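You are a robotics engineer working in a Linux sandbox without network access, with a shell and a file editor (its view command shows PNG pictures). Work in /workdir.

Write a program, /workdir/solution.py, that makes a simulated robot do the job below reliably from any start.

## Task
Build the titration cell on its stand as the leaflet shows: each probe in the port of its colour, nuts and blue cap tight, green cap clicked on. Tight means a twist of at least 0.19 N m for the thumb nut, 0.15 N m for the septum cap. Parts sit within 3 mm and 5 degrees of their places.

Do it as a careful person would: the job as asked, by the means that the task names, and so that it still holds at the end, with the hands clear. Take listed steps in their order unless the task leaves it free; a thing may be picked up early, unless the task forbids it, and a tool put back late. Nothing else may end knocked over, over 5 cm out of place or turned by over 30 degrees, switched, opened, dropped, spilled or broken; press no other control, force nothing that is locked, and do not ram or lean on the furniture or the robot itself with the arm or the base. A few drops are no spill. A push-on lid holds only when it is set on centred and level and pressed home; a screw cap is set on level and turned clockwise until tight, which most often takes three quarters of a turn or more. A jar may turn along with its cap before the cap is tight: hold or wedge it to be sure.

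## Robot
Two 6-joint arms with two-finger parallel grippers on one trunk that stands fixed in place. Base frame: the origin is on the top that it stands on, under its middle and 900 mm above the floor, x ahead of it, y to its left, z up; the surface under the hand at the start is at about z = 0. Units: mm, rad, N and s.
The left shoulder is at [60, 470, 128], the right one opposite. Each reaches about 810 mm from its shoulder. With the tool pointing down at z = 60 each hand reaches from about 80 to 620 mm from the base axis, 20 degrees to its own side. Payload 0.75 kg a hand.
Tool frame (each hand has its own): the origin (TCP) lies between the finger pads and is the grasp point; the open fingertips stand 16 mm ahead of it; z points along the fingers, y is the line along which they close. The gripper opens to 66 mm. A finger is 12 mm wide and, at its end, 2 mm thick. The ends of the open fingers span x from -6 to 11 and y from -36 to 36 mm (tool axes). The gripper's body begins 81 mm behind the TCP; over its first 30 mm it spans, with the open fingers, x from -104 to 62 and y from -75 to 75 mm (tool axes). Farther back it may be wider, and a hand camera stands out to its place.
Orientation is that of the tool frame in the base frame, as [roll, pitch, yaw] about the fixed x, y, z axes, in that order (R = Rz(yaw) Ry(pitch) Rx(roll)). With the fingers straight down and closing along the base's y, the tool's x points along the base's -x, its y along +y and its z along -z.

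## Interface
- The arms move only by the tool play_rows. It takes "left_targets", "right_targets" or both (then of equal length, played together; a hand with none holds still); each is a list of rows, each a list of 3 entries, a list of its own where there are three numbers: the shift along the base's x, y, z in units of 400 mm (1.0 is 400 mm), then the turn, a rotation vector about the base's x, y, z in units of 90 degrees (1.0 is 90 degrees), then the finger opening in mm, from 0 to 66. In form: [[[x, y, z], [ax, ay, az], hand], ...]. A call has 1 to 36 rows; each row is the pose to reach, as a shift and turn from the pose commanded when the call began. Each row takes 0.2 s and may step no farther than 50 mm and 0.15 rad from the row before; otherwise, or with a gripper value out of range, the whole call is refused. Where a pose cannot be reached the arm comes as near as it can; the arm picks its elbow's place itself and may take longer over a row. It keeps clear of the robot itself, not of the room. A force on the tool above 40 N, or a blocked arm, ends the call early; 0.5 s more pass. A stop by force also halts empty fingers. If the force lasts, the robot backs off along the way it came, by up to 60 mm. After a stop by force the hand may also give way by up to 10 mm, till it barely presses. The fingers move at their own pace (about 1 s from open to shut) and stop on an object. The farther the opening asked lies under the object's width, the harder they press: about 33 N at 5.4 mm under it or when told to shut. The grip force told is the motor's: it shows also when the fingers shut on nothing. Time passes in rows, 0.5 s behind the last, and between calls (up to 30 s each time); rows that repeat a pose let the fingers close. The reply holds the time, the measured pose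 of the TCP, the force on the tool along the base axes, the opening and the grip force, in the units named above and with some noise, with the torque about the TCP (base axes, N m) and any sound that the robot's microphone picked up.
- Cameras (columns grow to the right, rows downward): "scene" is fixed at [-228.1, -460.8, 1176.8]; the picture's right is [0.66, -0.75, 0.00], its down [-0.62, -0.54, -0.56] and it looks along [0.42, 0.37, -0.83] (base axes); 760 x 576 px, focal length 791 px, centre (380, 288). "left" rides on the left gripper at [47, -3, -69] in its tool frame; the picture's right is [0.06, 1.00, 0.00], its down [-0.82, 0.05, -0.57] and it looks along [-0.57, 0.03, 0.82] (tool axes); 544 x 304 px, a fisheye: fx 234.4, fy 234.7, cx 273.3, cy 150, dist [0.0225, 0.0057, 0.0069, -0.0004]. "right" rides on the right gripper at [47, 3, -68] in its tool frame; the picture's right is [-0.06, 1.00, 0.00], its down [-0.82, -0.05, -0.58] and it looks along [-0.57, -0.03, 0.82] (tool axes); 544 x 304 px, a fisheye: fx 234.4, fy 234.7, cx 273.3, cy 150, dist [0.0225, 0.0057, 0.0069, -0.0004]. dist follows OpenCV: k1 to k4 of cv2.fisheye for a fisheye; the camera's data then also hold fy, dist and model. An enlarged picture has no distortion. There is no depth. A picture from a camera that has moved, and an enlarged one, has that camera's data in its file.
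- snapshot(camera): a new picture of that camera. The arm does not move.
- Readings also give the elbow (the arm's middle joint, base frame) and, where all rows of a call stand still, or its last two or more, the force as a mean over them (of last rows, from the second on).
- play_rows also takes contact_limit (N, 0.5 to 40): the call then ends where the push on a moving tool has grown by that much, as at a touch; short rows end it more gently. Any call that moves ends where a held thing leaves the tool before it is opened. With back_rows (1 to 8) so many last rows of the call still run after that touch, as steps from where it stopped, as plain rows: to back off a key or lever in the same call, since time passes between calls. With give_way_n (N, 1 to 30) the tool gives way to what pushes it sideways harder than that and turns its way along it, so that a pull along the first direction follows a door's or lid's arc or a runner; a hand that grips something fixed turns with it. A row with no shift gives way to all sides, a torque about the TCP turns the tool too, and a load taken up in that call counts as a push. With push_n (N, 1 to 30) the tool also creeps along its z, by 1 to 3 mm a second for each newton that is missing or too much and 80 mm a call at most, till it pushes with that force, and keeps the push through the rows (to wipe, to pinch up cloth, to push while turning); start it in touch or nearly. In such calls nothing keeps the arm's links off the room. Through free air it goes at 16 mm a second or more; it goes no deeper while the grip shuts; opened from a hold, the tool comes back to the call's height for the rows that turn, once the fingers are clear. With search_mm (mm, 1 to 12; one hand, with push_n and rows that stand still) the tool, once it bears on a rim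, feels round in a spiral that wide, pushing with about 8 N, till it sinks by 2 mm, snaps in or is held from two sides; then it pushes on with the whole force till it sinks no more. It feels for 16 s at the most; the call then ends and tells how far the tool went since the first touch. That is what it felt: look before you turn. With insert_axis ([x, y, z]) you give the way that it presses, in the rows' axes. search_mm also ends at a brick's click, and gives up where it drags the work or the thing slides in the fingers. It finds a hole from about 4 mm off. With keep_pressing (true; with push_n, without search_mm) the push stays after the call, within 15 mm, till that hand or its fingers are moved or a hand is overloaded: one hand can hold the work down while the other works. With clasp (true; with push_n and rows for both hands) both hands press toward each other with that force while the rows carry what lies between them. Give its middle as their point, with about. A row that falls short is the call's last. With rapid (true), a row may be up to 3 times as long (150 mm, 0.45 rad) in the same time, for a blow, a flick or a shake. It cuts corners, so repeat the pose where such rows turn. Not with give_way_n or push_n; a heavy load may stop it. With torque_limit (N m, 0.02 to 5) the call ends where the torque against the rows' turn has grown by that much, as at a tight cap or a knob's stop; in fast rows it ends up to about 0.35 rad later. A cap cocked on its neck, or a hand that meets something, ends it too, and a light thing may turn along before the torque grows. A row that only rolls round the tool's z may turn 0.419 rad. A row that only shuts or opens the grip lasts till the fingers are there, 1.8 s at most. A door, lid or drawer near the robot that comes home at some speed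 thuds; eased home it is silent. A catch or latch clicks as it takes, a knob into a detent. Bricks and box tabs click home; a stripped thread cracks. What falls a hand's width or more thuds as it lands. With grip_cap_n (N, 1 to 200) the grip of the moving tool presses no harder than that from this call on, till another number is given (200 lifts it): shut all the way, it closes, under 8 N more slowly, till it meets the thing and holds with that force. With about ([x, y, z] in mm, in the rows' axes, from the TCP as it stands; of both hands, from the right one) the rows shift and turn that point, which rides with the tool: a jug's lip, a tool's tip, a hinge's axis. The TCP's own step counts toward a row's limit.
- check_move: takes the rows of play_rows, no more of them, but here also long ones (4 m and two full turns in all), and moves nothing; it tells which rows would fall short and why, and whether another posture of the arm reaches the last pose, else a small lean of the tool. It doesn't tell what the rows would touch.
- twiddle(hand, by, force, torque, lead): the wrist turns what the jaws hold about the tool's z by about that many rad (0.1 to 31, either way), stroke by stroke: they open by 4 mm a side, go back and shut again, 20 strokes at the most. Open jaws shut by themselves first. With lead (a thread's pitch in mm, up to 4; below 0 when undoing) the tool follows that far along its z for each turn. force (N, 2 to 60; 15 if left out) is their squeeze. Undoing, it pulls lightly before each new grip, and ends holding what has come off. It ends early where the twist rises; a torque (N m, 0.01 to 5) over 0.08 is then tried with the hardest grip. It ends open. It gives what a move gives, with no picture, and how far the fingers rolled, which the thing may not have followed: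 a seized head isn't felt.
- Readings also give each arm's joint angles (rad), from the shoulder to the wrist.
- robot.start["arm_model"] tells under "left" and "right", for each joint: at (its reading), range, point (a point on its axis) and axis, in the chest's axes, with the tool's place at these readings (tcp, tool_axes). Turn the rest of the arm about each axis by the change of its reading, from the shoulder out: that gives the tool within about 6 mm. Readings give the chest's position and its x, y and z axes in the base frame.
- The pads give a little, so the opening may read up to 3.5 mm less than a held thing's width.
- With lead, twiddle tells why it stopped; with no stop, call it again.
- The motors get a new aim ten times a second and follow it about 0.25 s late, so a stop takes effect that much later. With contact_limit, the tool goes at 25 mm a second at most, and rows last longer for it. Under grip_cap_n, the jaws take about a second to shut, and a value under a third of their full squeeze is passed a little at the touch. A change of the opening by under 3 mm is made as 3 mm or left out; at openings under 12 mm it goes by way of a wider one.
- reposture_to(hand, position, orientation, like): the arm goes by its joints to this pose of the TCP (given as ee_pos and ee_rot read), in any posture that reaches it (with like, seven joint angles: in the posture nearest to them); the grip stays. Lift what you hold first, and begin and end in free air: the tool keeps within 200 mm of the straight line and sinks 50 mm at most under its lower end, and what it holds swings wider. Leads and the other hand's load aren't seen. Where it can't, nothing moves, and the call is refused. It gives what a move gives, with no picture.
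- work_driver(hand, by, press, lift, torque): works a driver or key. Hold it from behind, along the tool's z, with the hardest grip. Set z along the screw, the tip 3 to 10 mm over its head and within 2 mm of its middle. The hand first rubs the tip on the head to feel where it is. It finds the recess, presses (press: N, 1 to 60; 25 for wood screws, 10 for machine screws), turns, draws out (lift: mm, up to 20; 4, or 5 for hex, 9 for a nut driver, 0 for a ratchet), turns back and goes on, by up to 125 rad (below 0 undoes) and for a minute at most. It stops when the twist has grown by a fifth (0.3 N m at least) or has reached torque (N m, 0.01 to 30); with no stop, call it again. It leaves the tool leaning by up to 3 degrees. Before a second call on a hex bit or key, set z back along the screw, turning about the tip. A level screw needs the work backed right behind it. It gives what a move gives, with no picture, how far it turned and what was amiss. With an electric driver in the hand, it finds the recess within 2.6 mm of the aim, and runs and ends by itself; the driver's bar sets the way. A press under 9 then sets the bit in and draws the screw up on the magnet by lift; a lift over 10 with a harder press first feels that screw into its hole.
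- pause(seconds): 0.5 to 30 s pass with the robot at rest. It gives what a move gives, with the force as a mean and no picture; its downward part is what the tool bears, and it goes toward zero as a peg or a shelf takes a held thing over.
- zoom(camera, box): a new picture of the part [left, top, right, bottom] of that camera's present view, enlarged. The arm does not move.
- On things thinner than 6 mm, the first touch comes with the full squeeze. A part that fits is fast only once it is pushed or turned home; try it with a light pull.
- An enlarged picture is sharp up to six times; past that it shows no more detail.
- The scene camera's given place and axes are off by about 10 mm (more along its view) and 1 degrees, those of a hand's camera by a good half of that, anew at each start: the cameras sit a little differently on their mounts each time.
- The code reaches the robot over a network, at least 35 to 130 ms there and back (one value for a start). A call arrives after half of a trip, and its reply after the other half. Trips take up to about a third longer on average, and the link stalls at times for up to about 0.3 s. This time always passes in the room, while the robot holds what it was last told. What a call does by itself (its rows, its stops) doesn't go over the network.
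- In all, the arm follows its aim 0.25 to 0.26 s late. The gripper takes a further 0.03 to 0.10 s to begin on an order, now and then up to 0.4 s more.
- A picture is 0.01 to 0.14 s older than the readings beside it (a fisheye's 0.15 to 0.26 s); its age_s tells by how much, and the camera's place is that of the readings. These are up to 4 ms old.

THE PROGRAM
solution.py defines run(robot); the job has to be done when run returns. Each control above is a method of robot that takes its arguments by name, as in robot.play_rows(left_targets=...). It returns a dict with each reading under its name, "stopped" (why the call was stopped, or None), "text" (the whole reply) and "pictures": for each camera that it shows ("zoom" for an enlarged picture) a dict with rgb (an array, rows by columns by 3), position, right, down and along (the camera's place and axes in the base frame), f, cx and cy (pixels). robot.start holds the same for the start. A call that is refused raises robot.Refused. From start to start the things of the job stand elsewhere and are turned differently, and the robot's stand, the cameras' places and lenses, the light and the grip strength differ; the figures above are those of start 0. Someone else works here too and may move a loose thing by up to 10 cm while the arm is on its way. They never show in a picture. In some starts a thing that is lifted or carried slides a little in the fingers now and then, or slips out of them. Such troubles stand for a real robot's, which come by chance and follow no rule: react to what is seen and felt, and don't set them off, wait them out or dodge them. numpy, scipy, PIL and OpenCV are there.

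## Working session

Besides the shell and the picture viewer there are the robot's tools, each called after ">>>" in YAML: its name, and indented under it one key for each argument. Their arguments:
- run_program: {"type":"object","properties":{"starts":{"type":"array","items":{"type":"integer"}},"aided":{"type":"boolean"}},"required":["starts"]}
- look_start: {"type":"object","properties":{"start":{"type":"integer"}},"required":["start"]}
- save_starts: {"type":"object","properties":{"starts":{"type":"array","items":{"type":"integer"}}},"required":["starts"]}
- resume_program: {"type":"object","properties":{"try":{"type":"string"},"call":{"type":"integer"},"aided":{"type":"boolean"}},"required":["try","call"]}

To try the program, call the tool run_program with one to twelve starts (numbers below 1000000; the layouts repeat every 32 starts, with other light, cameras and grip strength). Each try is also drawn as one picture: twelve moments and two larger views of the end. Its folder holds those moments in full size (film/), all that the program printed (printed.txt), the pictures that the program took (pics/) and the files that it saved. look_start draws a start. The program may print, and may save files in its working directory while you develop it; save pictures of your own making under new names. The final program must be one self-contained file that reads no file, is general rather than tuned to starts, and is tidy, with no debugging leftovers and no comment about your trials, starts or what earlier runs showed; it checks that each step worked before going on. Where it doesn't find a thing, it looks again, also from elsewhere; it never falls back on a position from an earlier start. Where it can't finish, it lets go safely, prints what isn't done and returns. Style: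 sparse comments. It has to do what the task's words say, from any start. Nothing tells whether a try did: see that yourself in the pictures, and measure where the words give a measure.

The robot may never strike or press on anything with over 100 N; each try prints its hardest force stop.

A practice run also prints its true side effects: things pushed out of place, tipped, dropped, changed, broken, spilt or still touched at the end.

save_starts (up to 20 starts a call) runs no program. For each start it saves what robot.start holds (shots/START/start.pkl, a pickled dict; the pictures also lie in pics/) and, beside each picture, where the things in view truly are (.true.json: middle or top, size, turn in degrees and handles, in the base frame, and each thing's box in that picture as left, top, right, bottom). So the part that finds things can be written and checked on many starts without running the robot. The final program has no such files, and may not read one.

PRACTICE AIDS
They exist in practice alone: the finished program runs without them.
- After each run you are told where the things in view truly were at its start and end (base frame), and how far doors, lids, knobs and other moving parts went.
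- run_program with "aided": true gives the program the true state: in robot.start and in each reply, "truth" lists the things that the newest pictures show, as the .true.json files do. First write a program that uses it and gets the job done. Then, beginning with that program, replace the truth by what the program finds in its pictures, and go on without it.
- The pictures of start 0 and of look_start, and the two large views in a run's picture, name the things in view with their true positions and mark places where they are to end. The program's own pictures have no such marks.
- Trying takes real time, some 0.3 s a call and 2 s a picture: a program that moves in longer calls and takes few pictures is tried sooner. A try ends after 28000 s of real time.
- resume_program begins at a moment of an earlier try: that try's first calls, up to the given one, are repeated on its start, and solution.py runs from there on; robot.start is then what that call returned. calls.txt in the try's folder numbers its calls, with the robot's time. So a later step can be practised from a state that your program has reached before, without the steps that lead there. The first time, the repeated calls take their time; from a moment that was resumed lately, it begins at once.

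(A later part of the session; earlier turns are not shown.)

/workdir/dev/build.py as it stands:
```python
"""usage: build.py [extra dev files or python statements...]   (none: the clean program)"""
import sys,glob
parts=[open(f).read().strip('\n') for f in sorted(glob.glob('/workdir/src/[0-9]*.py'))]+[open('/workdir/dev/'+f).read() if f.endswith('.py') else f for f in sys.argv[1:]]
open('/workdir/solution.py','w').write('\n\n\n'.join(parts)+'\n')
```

```bash
cd /workdir; cat src/50_job.py src/90_run.py
```

```text
# ---------------------------------------------------------------- looking

Sight = namedtuple("Sight", "seen missed")
WIDE = [100, 0, 444, 150]
TILES = [[x, y, x + 380, y + 288] for x, y in ((90, 30), (330, 130), (60, 200), (290, 288))]
# Views of the table from a hand: radius, bearing, height, tilt and roll.
OUTLOOKS = [(280, 10, 315, 0, 40), (450, -5, 340, 30, 0), (320, -35, 315, 0, -70),
            (450, -40, 340, 30, 0), (450, -72, 340, 25, 0), (300, -70, 315, 0, 70)]
PARKED = 240, 60, 315


def outlook(side, radius, bearing, z, tilt=0, roll=0):
    return posture(side, radius, bearing * DEG * SIDES[side], z, tilt * DEG, roll * DEG * SIDES[side])


def box_of(thing, T=None, grow=0.0):
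    corners = thing.shape.corners
    return carry(thing.T if T is None else T, list(product(*zip(corners.min(0) - grow, corners.max(0) + grow))))


def cells_around(place):
    return np.array([(place[0] + x, place[1] + y, 0) for x in (-45, 45) for y in (-45, 45)])


class Lookout:
    """Takes pictures and moves the arms through free air."""

    def __init__(self, robot):
        self.robot, self.world = robot, World()
        self.arms = {side: Arm(robot, limb) for side, limb in self.world.limbs.items()}
        self.lenses, self.chance = robot.start["pictures"], np.random.default_rng(0)

    def look(self, source, box=None):
        """Takes a picture and tells which known things it shows, or fails to show, in their places."""
        world = self.world
        if box is None:
            world.take_in(source, self.robot.snapshot(camera=source)["pictures"][source])
        else:
            world.take_in(source, self.robot.zoom(camera=source, box=box)["pictures"]["zoom"])
        if source in self.arms and not self.arms[source].held:
            world.see_fingers()
        matches = world.track_all().items()
        return Sight({thing for thing, match in matches if match.seen},
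                     {thing for thing, match in matches if match.missed})

    def look_at(self, source, *points):
        lens, scene = self.lenses[source], source == "scene"
        points = carry(inv((self.world.scene if scene else self.world.limbs[source].mount).T), np.vstack(points))
        angle = np.arccos(unit(points)[:, 2:])
        uv = unit(points[:, :2]) * (np.tan(angle) if scene else angle) * lens["f"] + (lens["cx"], lens["cy"])
        bounds = np.array([(0, 0), (760, 576)] if scene else [(80, 0), (464, 220)])
        half = np.clip(np.ptp(uv, axis=0) / 2 + 8, 50, np.ptp(bounds, axis=0) / 2)
        middle = np.clip((uv.min(0) + uv.max(0)) / 2, bounds[0] + half, bounds[1] - half)
        return self.look(source, [int(v) for v in (*(middle - half), *(middle + half))])

    def travel(self, arm, goal, opening=None):
        """Goes to a posture, once the other arm is out of the way."""
        for other in self.arms.values():
            if other is not arm:
                self.park(other)
        self.go(arm, goal, opening or arm.opening)

    def go(self, arm, goal, opening):
        arm.withdraw()
        other = next(other.limb for other in self.arms.values() if other is not arm)
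        room, load = Room(self.world, arm.side, {arm.held: None}, other.bodies() + [(finger_shapes(66), other.T)]), None
        if arm.held:
            load = with_margin(carry(arm.held.local, arm.held.shape.surface(8)))
        way = room.route(arm.limb.angles, goal, max(opening, arm.limb.width), load)
        arm.opening = opening
        arm.go(*way)

    def park(self, arm):
        goal = outlook(arm.side, *PARKED)
        if joint_travel(arm.limb.angles, goal) > 100:
            self.go(arm, goal, arm.opening)

    def survey(self):
        """Finds all things and, from seeing them with each hand, the errors of the arms."""
        world = self.world
        for side, arm in self.arms.items():
            arm.shift(EZ * (315 - arm.limb.T[2, 3]), step=30)
            arm.go(outlook(side, 280, -20, 315), outlook(side, *PARKED))
        for box in [None] + TILES:
            self.look("scene", box)
            world.discover_all()
        for side, arm in self.arms.items():
            for view in OUTLOOKS:
                arm.go(outlook(side, *view))
                self.look(side, WIDE)
                world.discover_all()
            arm.go(outlook(side, *PARKED))
        self.look("scene")
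        world.discover_all()
        views = self.views(TABLE.mean(0))
        while not world.is_surveyed() and next(views, None):
            world.discover_all(credit=2)

    def check_table(self):
        """Notices things that someone has moved."""
        for thing in self.look("scene").missed:
            if thing.parent is GROUND and thing not in self.look_at("scene", box_of(thing, grow=110)).seen:
                self.world.discover(thing, cells_around(thing.middle))

    def views(self, place):
        """Takes one picture after another, first of the surroundings of a place and then of all."""
        yield self.look_at("scene", place + circle(170, 0, n=8))
        for side in sorted(SIDES, key=lambda side: reach(side, place)):
            arm = self.arms[side]
            goals = [outlook(side, *view + self.chance.uniform(-1, 1, 5) * (20, 4, 15, 6, 50)) for view in OUTLOOKS]
            for goal in sorted(filter(arm.limb.allows, goals), key=lambda q: norm(chain(side, q)[-1, :3, 3] - place)):
                with suppress(Trouble):
                    self.travel(arm, goal)
                    yield self.look(side, WIDE)
            self.park(arm)
            for box in TILES:
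                yield self.look("scene", box)

    def find(self, thing):
        """Searches for a thing that is not where it was."""
        world, doubt = self.world, spread(2, 8 * (thing.shape.turn > 0), 1.5, 3)
        world.declare(thing, False)
        thing.attach(GROUND)
        for _ in self.views(thing.middle):
            if world.recover(thing, thing.haunts.items(), doubt) or thing.kind not in SLOTS and world.discover(thing):
                return
        raise Trouble(f"the {thing.kind} cannot be found")

    def sight(self, arm, thing):
        """Looks at a thing with the hand's camera; it, or what it stands on, may have been moved meanwhile."""
        tips = carry(arm.limb.tool.T, [(0, y * (arm.limb.width / 2 + 14), z) for y in (-1, 1) for z in (TIP, -10)])
        for grow in (8, 25, 40):
            sight = self.look_at(arm.side, box_of(thing, grow=grow), tips)
            if thing in sight.seen or thing.kind == "glass" and thing.fitted:
                return
            suspect = thing if self.world.marker(thing.base) in sight.seen else thing.base
            suspect.unsettle()
        if thing.parent is GROUND and thing in self.look_at("scene", box_of(thing, grow=60)).seen:
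            return
        self.find(suspect)
        raise Trouble(f"the {thing.kind} was not where it had been")

    def locate_stand(self, arm):
        """Measures anew where the stand is, with the scene camera and a hand's."""
        stand = self.world["stand"]
        marker = self.world.marker(stand)
        for _ in range(3):
            sights = [self.look_at(source, box_of(stand, grow=30)) for source in ("scene", arm.side)]
            if any(marker in sight.seen for sight in sights):
                return
            stand.unsettle()
        self.find(stand)


# ---------------------------------------------------------------- handling parts

# How a part may have swivelled between the fingertips.
PIVOTS = [np.eye(4)] + [pose(8 * EZ, axis * angle * DEG) @ pose(-8 * EZ)
                        for axis in (EX, EY) for angle in (-30, -20, -10, 10, 20, 30)]


class Hands(Lookout):
    def settle(self, arm, part, goal, within, any_yaw=False):
        """Steers part, a pose in the tool frame, till it is sideways within so many mm of the goal."""
        for upward in (1.6, 2, 2.4, 2.8):
            arm.steer(part, goal, any_yaw=any_yaw)
            miss = pose_miss(arm.limb.tool.T @ part, goal)
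            if norm(miss[3:5]) < within and abs(miss[5]) < upward:
                return
        if norm(miss[3:]) > 8:
            raise Trouble("the hand does not get to its place")

    def approach(self, arm, thing, plan):
        """Brings the open fingers round a thing."""
        def above():
            room = room_for(self.world, arm.side, thing, thing.parent)
            return room.some_stance([thing.T @ grip], hold.opening, hold.lift).above

        hold, grip = plan.hold, plan.grip
        self.travel(arm, above(), hold.opening)
        self.sight(arm, thing)
        if joint_travel(arm.limb.angles, above()) > 45:
            raise Trouble(f"the {thing.kind} was not where it had been")
        arm.exit = EZ, (thing.T @ grip)[:3, 3] + EZ * hold.lift
        hover = min(thing.shape.height - hold.tips, 24) + 9
        arm.steer(inv(grip), pose(EZ * hover) @ thing.T, any_yaw=False, step=14)
        self.sight(arm, thing)
        if norm((arm.limb.tool.T - thing.T @ grip)[:2, 3]) > 16:
            raise Trouble(f"the {thing.kind} was not where it had been")
        self.settle(arm, inv(grip), thing.T, 1.0)

    def pick(self, arm, thing, plan):
        self.approach(arm, thing, plan)
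        arm.relax()
        if not arm.pinch(plan.hold):
            thing.unsettle()
            raise Trouble(f"the fingers missed the {thing.kind}")
        if thing.parent is GROUND:
            thing.origin = thing.T
        thing.attach(arm.limb.tool)
        if plan.hold.leans[1:]:
            thing.loosen(spread(4, 12 * (thing.shape.turn > 0), 2, 1))
        thing.loosen(spread(2.5, 2, 1, 1) if plan.hold.wall else spread(1, 3 * (thing.shape.turn > 0), .8, .5))
        arm.held, arm.held_width = thing, arm.limb.width

    def watch(self, arm, seat, source):
        """Measures where the held part sits in the fingers and where its seat is."""
        thing, base = arm.held, seat.parent.base
        thing.loosen(spread(.3, .2, .2, .2))
        for grow in (0, 12, 24):
            grow += 20 * (source == "scene")
            sight = self.look_at(source, box_of(thing, grow=grow + 6), box_of(thing, seat.T, grow + 22))
            astray = base and self.world.marker(base) in sight.missed
            if not astray and (source == "scene" or thing not in sight.missed):
                return
            if astray:
                base.unsettle()
            else:
                guesses = [(thing.parent, pivot @ thing.local) for pivot in PIVOTS]
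                self.world.recover(thing, guesses, spread(4, 5 * (thing.shape.turn > 0), 4, 3))
        if astray:
            self.locate_stand(arm)

    def insert(self, arm, seat, hold):
        """Carries the held part to its seat and gets it past the mouth."""
        def goal(height):
            return seat.parent.T @ seat.local(height) @ turn

        def lower(*heights, **more):
            arm.steer(thing.local, *map(goal, heights), any_yaw=any_yaw, **more)

        def entered():
            return not seat.mouth or thing.snapped or seat.offset(thing)[2] < seat.inside

        thing = arm.held
        any_yaw, turns = not (seat.keyed or seat.sunk), seat.turns(inv(thing.local))
        arm.withdraw()
        self.check_table()
        for _ in range(3):
            stance = room_for(self.world, arm.side, thing, seat.parent).some_stance(
                [seat.T @ turn @ inv(thing.local) for turn in turns], hold.width + hold.release, seat.column)
            turn, before = turns[stance.index], seat.T[:3, 3]
            self.travel(arm, stance.above)
            self.watch(arm, seat, arm.side)
            tilt, aside, _ = seat.offset(thing)
            if norm(seat.T[:3, 3] - before) < 12 and aside < 20 and tilt < 9 * DEG:
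                break
        if seat.parent is not GROUND:
            thing.haunts[seat.parent] = seat.local() @ turn
        arm.exit = EZ, arm.limb.tool.T[:3, 3]
        if seat.column > seat.mouth + 50:
            lower(seat.column - 5, 85 if seat.sunk else seat.mouth + 28, step=16)
            self.watch(arm, seat, arm.side)
        for _ in range(3):
            lower(seat.mouth + 9)
            self.watch(arm, seat, "scene")
            self.watch(arm, seat, arm.side)
            self.settle(arm, thing.local, goal(seat.mouth + 3.5), .6, any_yaw)
            with suppress(Stopped):
                lower(max(seat.inside - 3.5, -1), step=4, touch=True)
            if not entered():
                arm.press(arm.limb.angles, seat.push)
            if not (entered() or seat.glass):
                arm.feel_for_hole(8)
            if entered():
                return
            arm.shift(EZ * 10)
            thing.loosen(spread(2, 1 - any_yaw, 1, 1))
            seat.parent.base.loosen(spread(0, .5, 1, 0))
        raise Trouble(f"the {thing.kind} does not go in")

    def place(self, arm, seat, hold):
        """Sets the held part into its seat, presses it home and lets go of it."""
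        thing = arm.held
        if seat.glass or not seat.guides(thing):
            self.insert(arm, seat, hold)
        if seat.offset(thing)[2] > seat.slack + 1:
            with suppress(Stopped):
                arm.shift(-EZ * seat.offset(thing)[2], step=5, touch=True, contact_limit=20)
        start = arm.limb.angles
        if seat.push:
            arm.press(start, seat.push)
        if seat.snaps and not thing.snapped:
            arm.press(start, 32)
        high = max(seat.offset(thing)[2] - 1, 0)
        arm.relax()
        arm.held = None
        thing.attach(seat.parent)
        arm.set_opening(hold.width + hold.release)
        if seat.parent is GROUND:
            thing.reset(GROUND, pose((*thing.T[:2, 3], seat.T[2, 3]), EZ * yaw_of(thing.T)),
                        spread(.5, 8 * (thing.shape.turn > 0), 2.5, .5))
        else:
            thing.reset(seat.parent, pose(seat.local(high / 2)[:3, 3], EZ * yaw_of(thing.local)),
                        spread(min(.8 + high, 4), 3 * (thing.shape.turn > 0), seat.play, 1 + high))
        if seat.glass:
            seat.glass.loosen(spread(0, 0, 1.2, 0))
        if seat.sunk:
            arm.exit_along_fingers(hold.lift)

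    def inspect(self, arm, thing):
        """Looks how a part sits that has been let go. Glass hardly shows, nor does what lies in it."""
        arm.withdraw()
        for _ in range(3):
            sights = [self.look_at(source, box_of(thing, grow=30)) for source in (arm.side, "scene")]
            cocked = thing.kind == "seal ring" and thing in sights[0].missed
            if any(thing in sight.seen for sight in sights) and not cocked or thing.kind in ("glass", "cross"):
                return
            thing.loosen(spread(2, 0, 1.5, 4))
        if all(thing in sight.missed for sight in sights):
            self.find(thing)

    def put_away(self, arm, hold):
        """Sets the held part down in its slot of the rack, or on a free spot of the table."""
        thing = arm.held
        if thing.kind in SLOTS:
            seats = [slot_seat(self.world, thing.kind, thing.haunts[self.world["rack"]])] * 2
        else:
            spots = sorted(free_spots(self.world, thing, []),
                           key=lambda spot: max(reach(arm.side, spot[0]), 450) - 2 * min(spot[1], 70))
            seats = [Seat(thing.kind, GROUND, T, column=hold.lift, push=0)
                     for T in [thing.origin] + [pose(place) for place, _ in spots[:300:10]]]
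        for seat in seats:
            if arm.held:
                with suppress(Trouble):
                    self.place(arm, seat, hold)

    def let_go(self, arm):
        """Lowers the held part onto whatever is below it and opens the fingers."""
        thing = arm.held
        with suppress(Stopped):
            arm.shift(-EZ * thing.T[2, 3], touch=True, contact_limit=20)
        arm.held, arm.exit = None, (EZ, arm.limb.tool.T[:3, 3] + EZ * 80)
        thing.attach(GROUND)
        arm.set_opening(arm.limb.width + 10)

    def transfer(self, thing, seat, plan):
        """Takes a thing to a seat; if that fails, it is put away again."""
        arm = self.arms[plan.side]
        try:
            self.pick(arm, thing, plan)
            self.place(arm, seat, plan.hold)
        except Trouble:
            if arm.held:
                self.put_away(arm, plan.hold)
            raise
        if thing.fitted and not seat.thread:
            self.inspect(arm, thing)

    def turn(self, thing, thread, turns, easy=0.0):
        """Screws a nut or cap down by so many turns or till it is tight. Returns whether it is."""
        if not thing.fitted:
            raise Trouble(f"the {thing.kind} has come off")
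        plan = plan_turn(self.world, thing)
        arm = self.arms[plan.side]
        if arm.exit is None or norm(pose_miss(arm.limb.tool.T, thing.T @ plan.grip)[3:]) > 2.5 \
                or angle_between(arm.limb.tool.T[:3, 2], -thing.T[:3, 2]) > 2 * DEG:
            self.approach(arm, thing, plan)
        try:
            went, tight = arm.screw(plan.hold, thread, turns * 2 * np.pi, easy * 2 * np.pi)
        except Trouble:
            arm.set_opening(plan.hold.opening)
            arm.withdraw()
            raise
        thing.local = thing.local @ pose(-EZ * thread.pitch * went / (2 * np.pi))
        thing.loosen(spread(0, 0, 0, .8))
        thing.base.loosen(spread(0, 3, 2, 0))
        arm.withdraw()
        self.locate_stand(arm)
        return tight

    def pull(self, drag):
        """Draws the stand over the table by one of its rods."""
        def foot():
            return pose(carry(stand.T, drag.rod))

        stand = self.world["stand"]
        shift, plan = plan_pull(self.world, drag.rod, drag.shift) or (None, None)
        if not plan:
            raise Trouble("there is no room to pull the stand")
        arm, before = self.arms[plan.side], foot()
        stance = Room(self.world, arm.side).some_stance([foot() @ plan.grip], ROD.opening, ROD.lift, slant=True)
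        self.travel(arm, stance.above, ROD.opening)
        self.locate_stand(arm)
        if norm(foot() - before) > 12:
            raise Trouble("the stand was not where it had been")
        arm.exit_along_fingers(0)
        arm.steer(np.eye(4), backed(foot() @ plan.grip, 25, True), any_yaw=False)
        self.look_at(arm.side, box_of(stand))
        self.settle(arm, np.eye(4), foot() @ plan.grip, 1.5)
        if not arm.pinch(ROD):
            raise Trouble("the fingers missed the rod")
        start = arm.limb.tool.T[:3, 3]
        with suppress(Stopped):
            arm.haul(pulled(arm.side, foot(), shift) @ plan.grip, (6, 9, 12), 7)
        shift = (arm.limb.tool.T[:3, 3] - start) * (1, 1, 0)
        stand.reset(GROUND, trail(stand.T, drag.rod, shift, 200), spread(.15, 12, 14, .2))
        arm.relax()
        arm.set_opening(ROD.opening)
        arm.exit_along_fingers(ROD.lift)
        arm.withdraw()
        self.locate_stand(arm)

    def slide(self, goal):
        """Slides the rack over the table by its bar."""
        rack, plan = self.world["rack"], plan_bar(self.world, goal)
        if not plan:
            raise Trouble("there is no room to slide the rack")
        arm = self.arms[plan.side]
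        self.approach(arm, rack, plan)
        if not arm.pinch(BAR):
            raise Trouble("the fingers missed the rack")
        held = inv(arm.limb.tool.T) @ rack.T
        with suppress(Stopped):
            arm.haul(goal @ inv(held), (1.5, 3.5), 1.5)
        arm.relax()
        T = arm.limb.tool.T @ held
        rack.reset(GROUND, pose((*T[:2, 3], 0), EZ * yaw_of(T)), spread(.15, 3, 5, .2))
        arm.set_opening(BAR.opening)
        arm.exit = EZ, arm.limb.tool.T[:3, 3] + EZ * BAR.lift
        arm.withdraw()
        self.sight(arm, rack)


# ---------------------------------------------------------------- the job

class Job(Hands):
    def __init__(self, robot):
        super().__init__(robot)
        self.seats = seats(self.world)
        self.todo = list(self.seats)

    def persist(self, step, tries):
        """Repeats a step till it tells that it is done."""
        reason = "a step has failed again and again"
        for _ in range(tries):
            try:
                if step():
                    return
            except Trouble as trouble:
                reason = trouble
                if any(arm.held for arm in self.arms.values()):
                    break
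        raise Trouble(reason)

    def need(self, *things):
        for thing in things:
            if not thing.known:
                self.find(thing)

    def clear_way(self, mover, drag):
        for thing in drag.blocking:
            avoid = [(mover.shape, T) for T in drag.swept]
            move = plan_relay(self.world, thing, drag.swept[0][:3, 3], avoid=avoid)
            if not move:
                raise Trouble(f"the {thing.kind} cannot be cleared out of the {mover.kind}'s way")
            self.transfer(thing, *move)

    def bring_stand(self):
        """Pulls the stand, while it is empty, to where an upright hand can turn its nuts."""
        stand = self.world["stand"]
        self.need(stand, self.world["rack"])
        drag = site_room(self.world, stand.T) < 4 and plan_drag(self.world)
        if drag:
            self.clear_way(stand, drag)
            self.pull(drag)
        return not drag

    def bring_rack(self):
        """Slides the rack to where one hand can take each probe to its port."""
        rack = self.world["rack"]
        self.need(self.world["stand"], rack)
        drag = plan_slide(self.world, [seat.kind for seat in self.todo if seat.kind in SLOTS])
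        if drag:
            self.clear_way(rack, drag)
            rack.origin = rack.T if rack.origin is None else rack.origin
            self.slide(drag.swept[0])
        return not drag

    def rack_in_place(self):
        rack = self.world["rack"]
        return rack.origin is None or norm(pose_miss(rack.T, rack.origin) * (0, 0, 120, 1, 1, 0)) < 22

    def return_rack(self):
        rack = self.world["rack"]
        if not self.rack_in_place():
            self.need(rack)
            self.slide(rack.origin)
        return self.rack_in_place()

    def fit(self, seat):
        """Brings a part to its seat and takes it again, twice at most, if it does not sit right.
        A nut or cap is screwed down, short of tight."""
        def step():
            self.need(seat.parent.base, thing.base, thing)
            if not thing.fitted:
                move = plan_move(self.world, thing, seat, plans)
                if not move:
                    self.check_table()
                    self.find(thing)
                    raise Trouble(f"no arm can bring the {thing.kind} to its place")
                plans.append(move[1])
                self.transfer(thing, *move)
            elif not seat.has(thing):
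                hold = plans[-1].hold
                retakes.append(plans[-1]._replace(hold=replace(hold, spare=hold.release + 1)))
                self.transfer(thing, seat, retakes[-1])
            if seat.thread and seat.has(thing):
                self.turn(thing, seat.thread, seat.thread.turns, seat.thread.turns - .6)
            nearly = thing.fitted and seat.offset(thing)[2] < seat.slack + 2 and not seat.snaps
            return seat.has(thing) or nearly and len(retakes) > 1

        thing = min((t for t in self.world.things if t.kind == seat.kind and not t.fitted),
                    key=lambda t: (not t.known, norm(t.middle - seat.T[:3, 3])))
        plans, retakes = [], []
        self.persist(step, 10)
        return thing

    def fasten(self, last, thread):
        """Tightens all of a kind in turn, once the last is on, so that the head stays level."""
        others = [thing for thing in self.world.things if thing.kind == last.kind and thing is not last]
        if all(thing.fitted for thing in others):
            for thing in [last] + others + [last] * bool(others):
                self.persist(lambda: self.turn(thing, thread, 2.5), 7)

    def build(self):
        while self.todo:
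            waiting = [seat for seat in self.todo if seat.kind in SLOTS]
            seat = self.todo[0]
            if seat is self.seats[0]:
                self.persist(self.bring_stand, 16)
            if seat in waiting:
                self.persist(self.bring_rack, 6)
                seat = plan_order(self.world, waiting)[0]
            thing = self.fit(seat)
            if seat.thread:
                self.fasten(thing, seat.thread)
            self.todo.remove(seat)

    def finish(self):
        """Lets go, puts the rack back, takes the hands away, and returns what is not done."""
        for arm in self.arms.values():
            with suppress(Trouble):
                if arm.held:
                    self.let_go(arm)
        with suppress(Trouble):
            self.persist(self.return_rack, 5)
        for arm in self.arms.values():
            with suppress(Trouble):
                self.park(arm)
        loose = [thing.kind for thing in self.world.things if not thing.fitted]
        left = [seat.kind for seat in self.seats if seat in self.todo or seat.kind in loose]
        return left + ["putting the rack back"] * (not self.rack_in_place())
def run(robot):
    job = Job(robot)
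    try:
        job.survey()
        job.build()
    except (Trouble, robot.Refused) as trouble:
        print("Stopped:", trouble)
    left = job.finish()
    print("Not done: " + ", ".join(left) if left else "The cell is built.")
```

```bash
cd /workdir/dev; cat pk.py; timeout 300 python pk.py 038_start100 184 cross
```

```text
"""pk.py RUN CK kind: picks of a thing at a checkpoint with the present src."""
from sv import *
def at(run,ck):
    os.chdir(tempfile.mkdtemp()); ns=code()
    class R: start={'truth':[]}; Refused=Exception
    return ns,ns['load_job']('/workdir/runs/%s/ck_%03d.pkl'%(run,ck),ns['Proxy'](R()))
if __name__=='__main__':
    ns,J=at(sys.argv[1],int(sys.argv[2])); W=J.world; th=W[sys.argv[3]]; H=ns['HOLDS'][th.kind]
    print(th.middle.round(1),(np.linalg.inv(W['rack'].T)@th.T)[:3,3].round(1))
    for hold in (H,H.cramped(th.shape)):
        picks=sorted(ns['plan_picks'](W,th,th.T,hold),key=lambda p:p.cost)
        for p in picks[:12]:
            g=p.grip; print(p.side,p.slope,round(p.cost,1),'lean %.0f'%np.degrees(np.arcsin(g[2,1])),'tilt %.0f'%np.degrees(np.arcsin(g[2,0])),'yaw %.0f'%np.degrees(ns['yaw_of'](th.T@g)))
    mv=ns['plan_move'](W,th,J.todo[0]); print(mv and (mv[0].T[:3,3].round(),mv[1].slope,mv[1].cost))
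[701.4  77.4   5.7] [ -80.  -194.1    0.3]
left 87.0 98.4 lean 0 tilt -51 yaw 132
left 90.0 99.6 lean 0 tilt -54 yaw 132
left 83.0 103.2 lean 16 tilt -48 yaw 95
left 93.0 104.6 lean 0 tilt -57 yaw 132
left 86.0 105.4 lean 16 tilt -51 yaw 93
left 90.0 108.3 lean 24 tilt -38 yaw 94
left 89.0 109.6 lean 16 tilt -54 yaw 91
left 100.0 110.1 lean 8 tilt -47 yaw 123
left 103.0 110.9 lean 8 tilt -50 yaw 122
left 96.0 111.8 lean 24 tilt -43 yaw 90
left 106.0 115.9 lean 8 tilt -53 yaw 121
left 99.0 117.2 lean 24 tilt -45 yaw 87
(array([ 372., -112.,    0.]), np.float64(100.0), np.float64(124.88655826271969))
```

```bash
cd /workdir; rm -rf tmp/src_039; cp -r src tmp/src_039; python dev/build.py; python -m py_compile solution.py && wc solution.py; grep -n "truth\|pickle\|open(" solution.py; head -30 solution.py; cp solution.py tmp/solution_039.py
```

```text
  2438  14305 116831 solution.py
"""Builds the titration cell. Units: mm, rad, N. A twist is (rotation, shift)."""
from collections import namedtuple
from contextlib import suppress
from dataclasses import dataclass, replace
from functools import cache
from itertools import islice, product, takewhile

import cv2
import numpy as np
from scipy.spatial import ConvexHull
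from scipy.spatial.transform import Rotation

cv2.setNumThreads(1)
DEG = np.pi / 180
EX, EY, EZ = np.eye(3)
norm = np.linalg.norm


class Trouble(Exception):
    """A step did not work."""


# ---------------------------------------------------------------- geometry

def unit(v):
    return v / np.maximum(norm(v, axis=-1, keepdims=True), 1e-12)


def dot(a, b):
    return (a * b).sum(-1)
```

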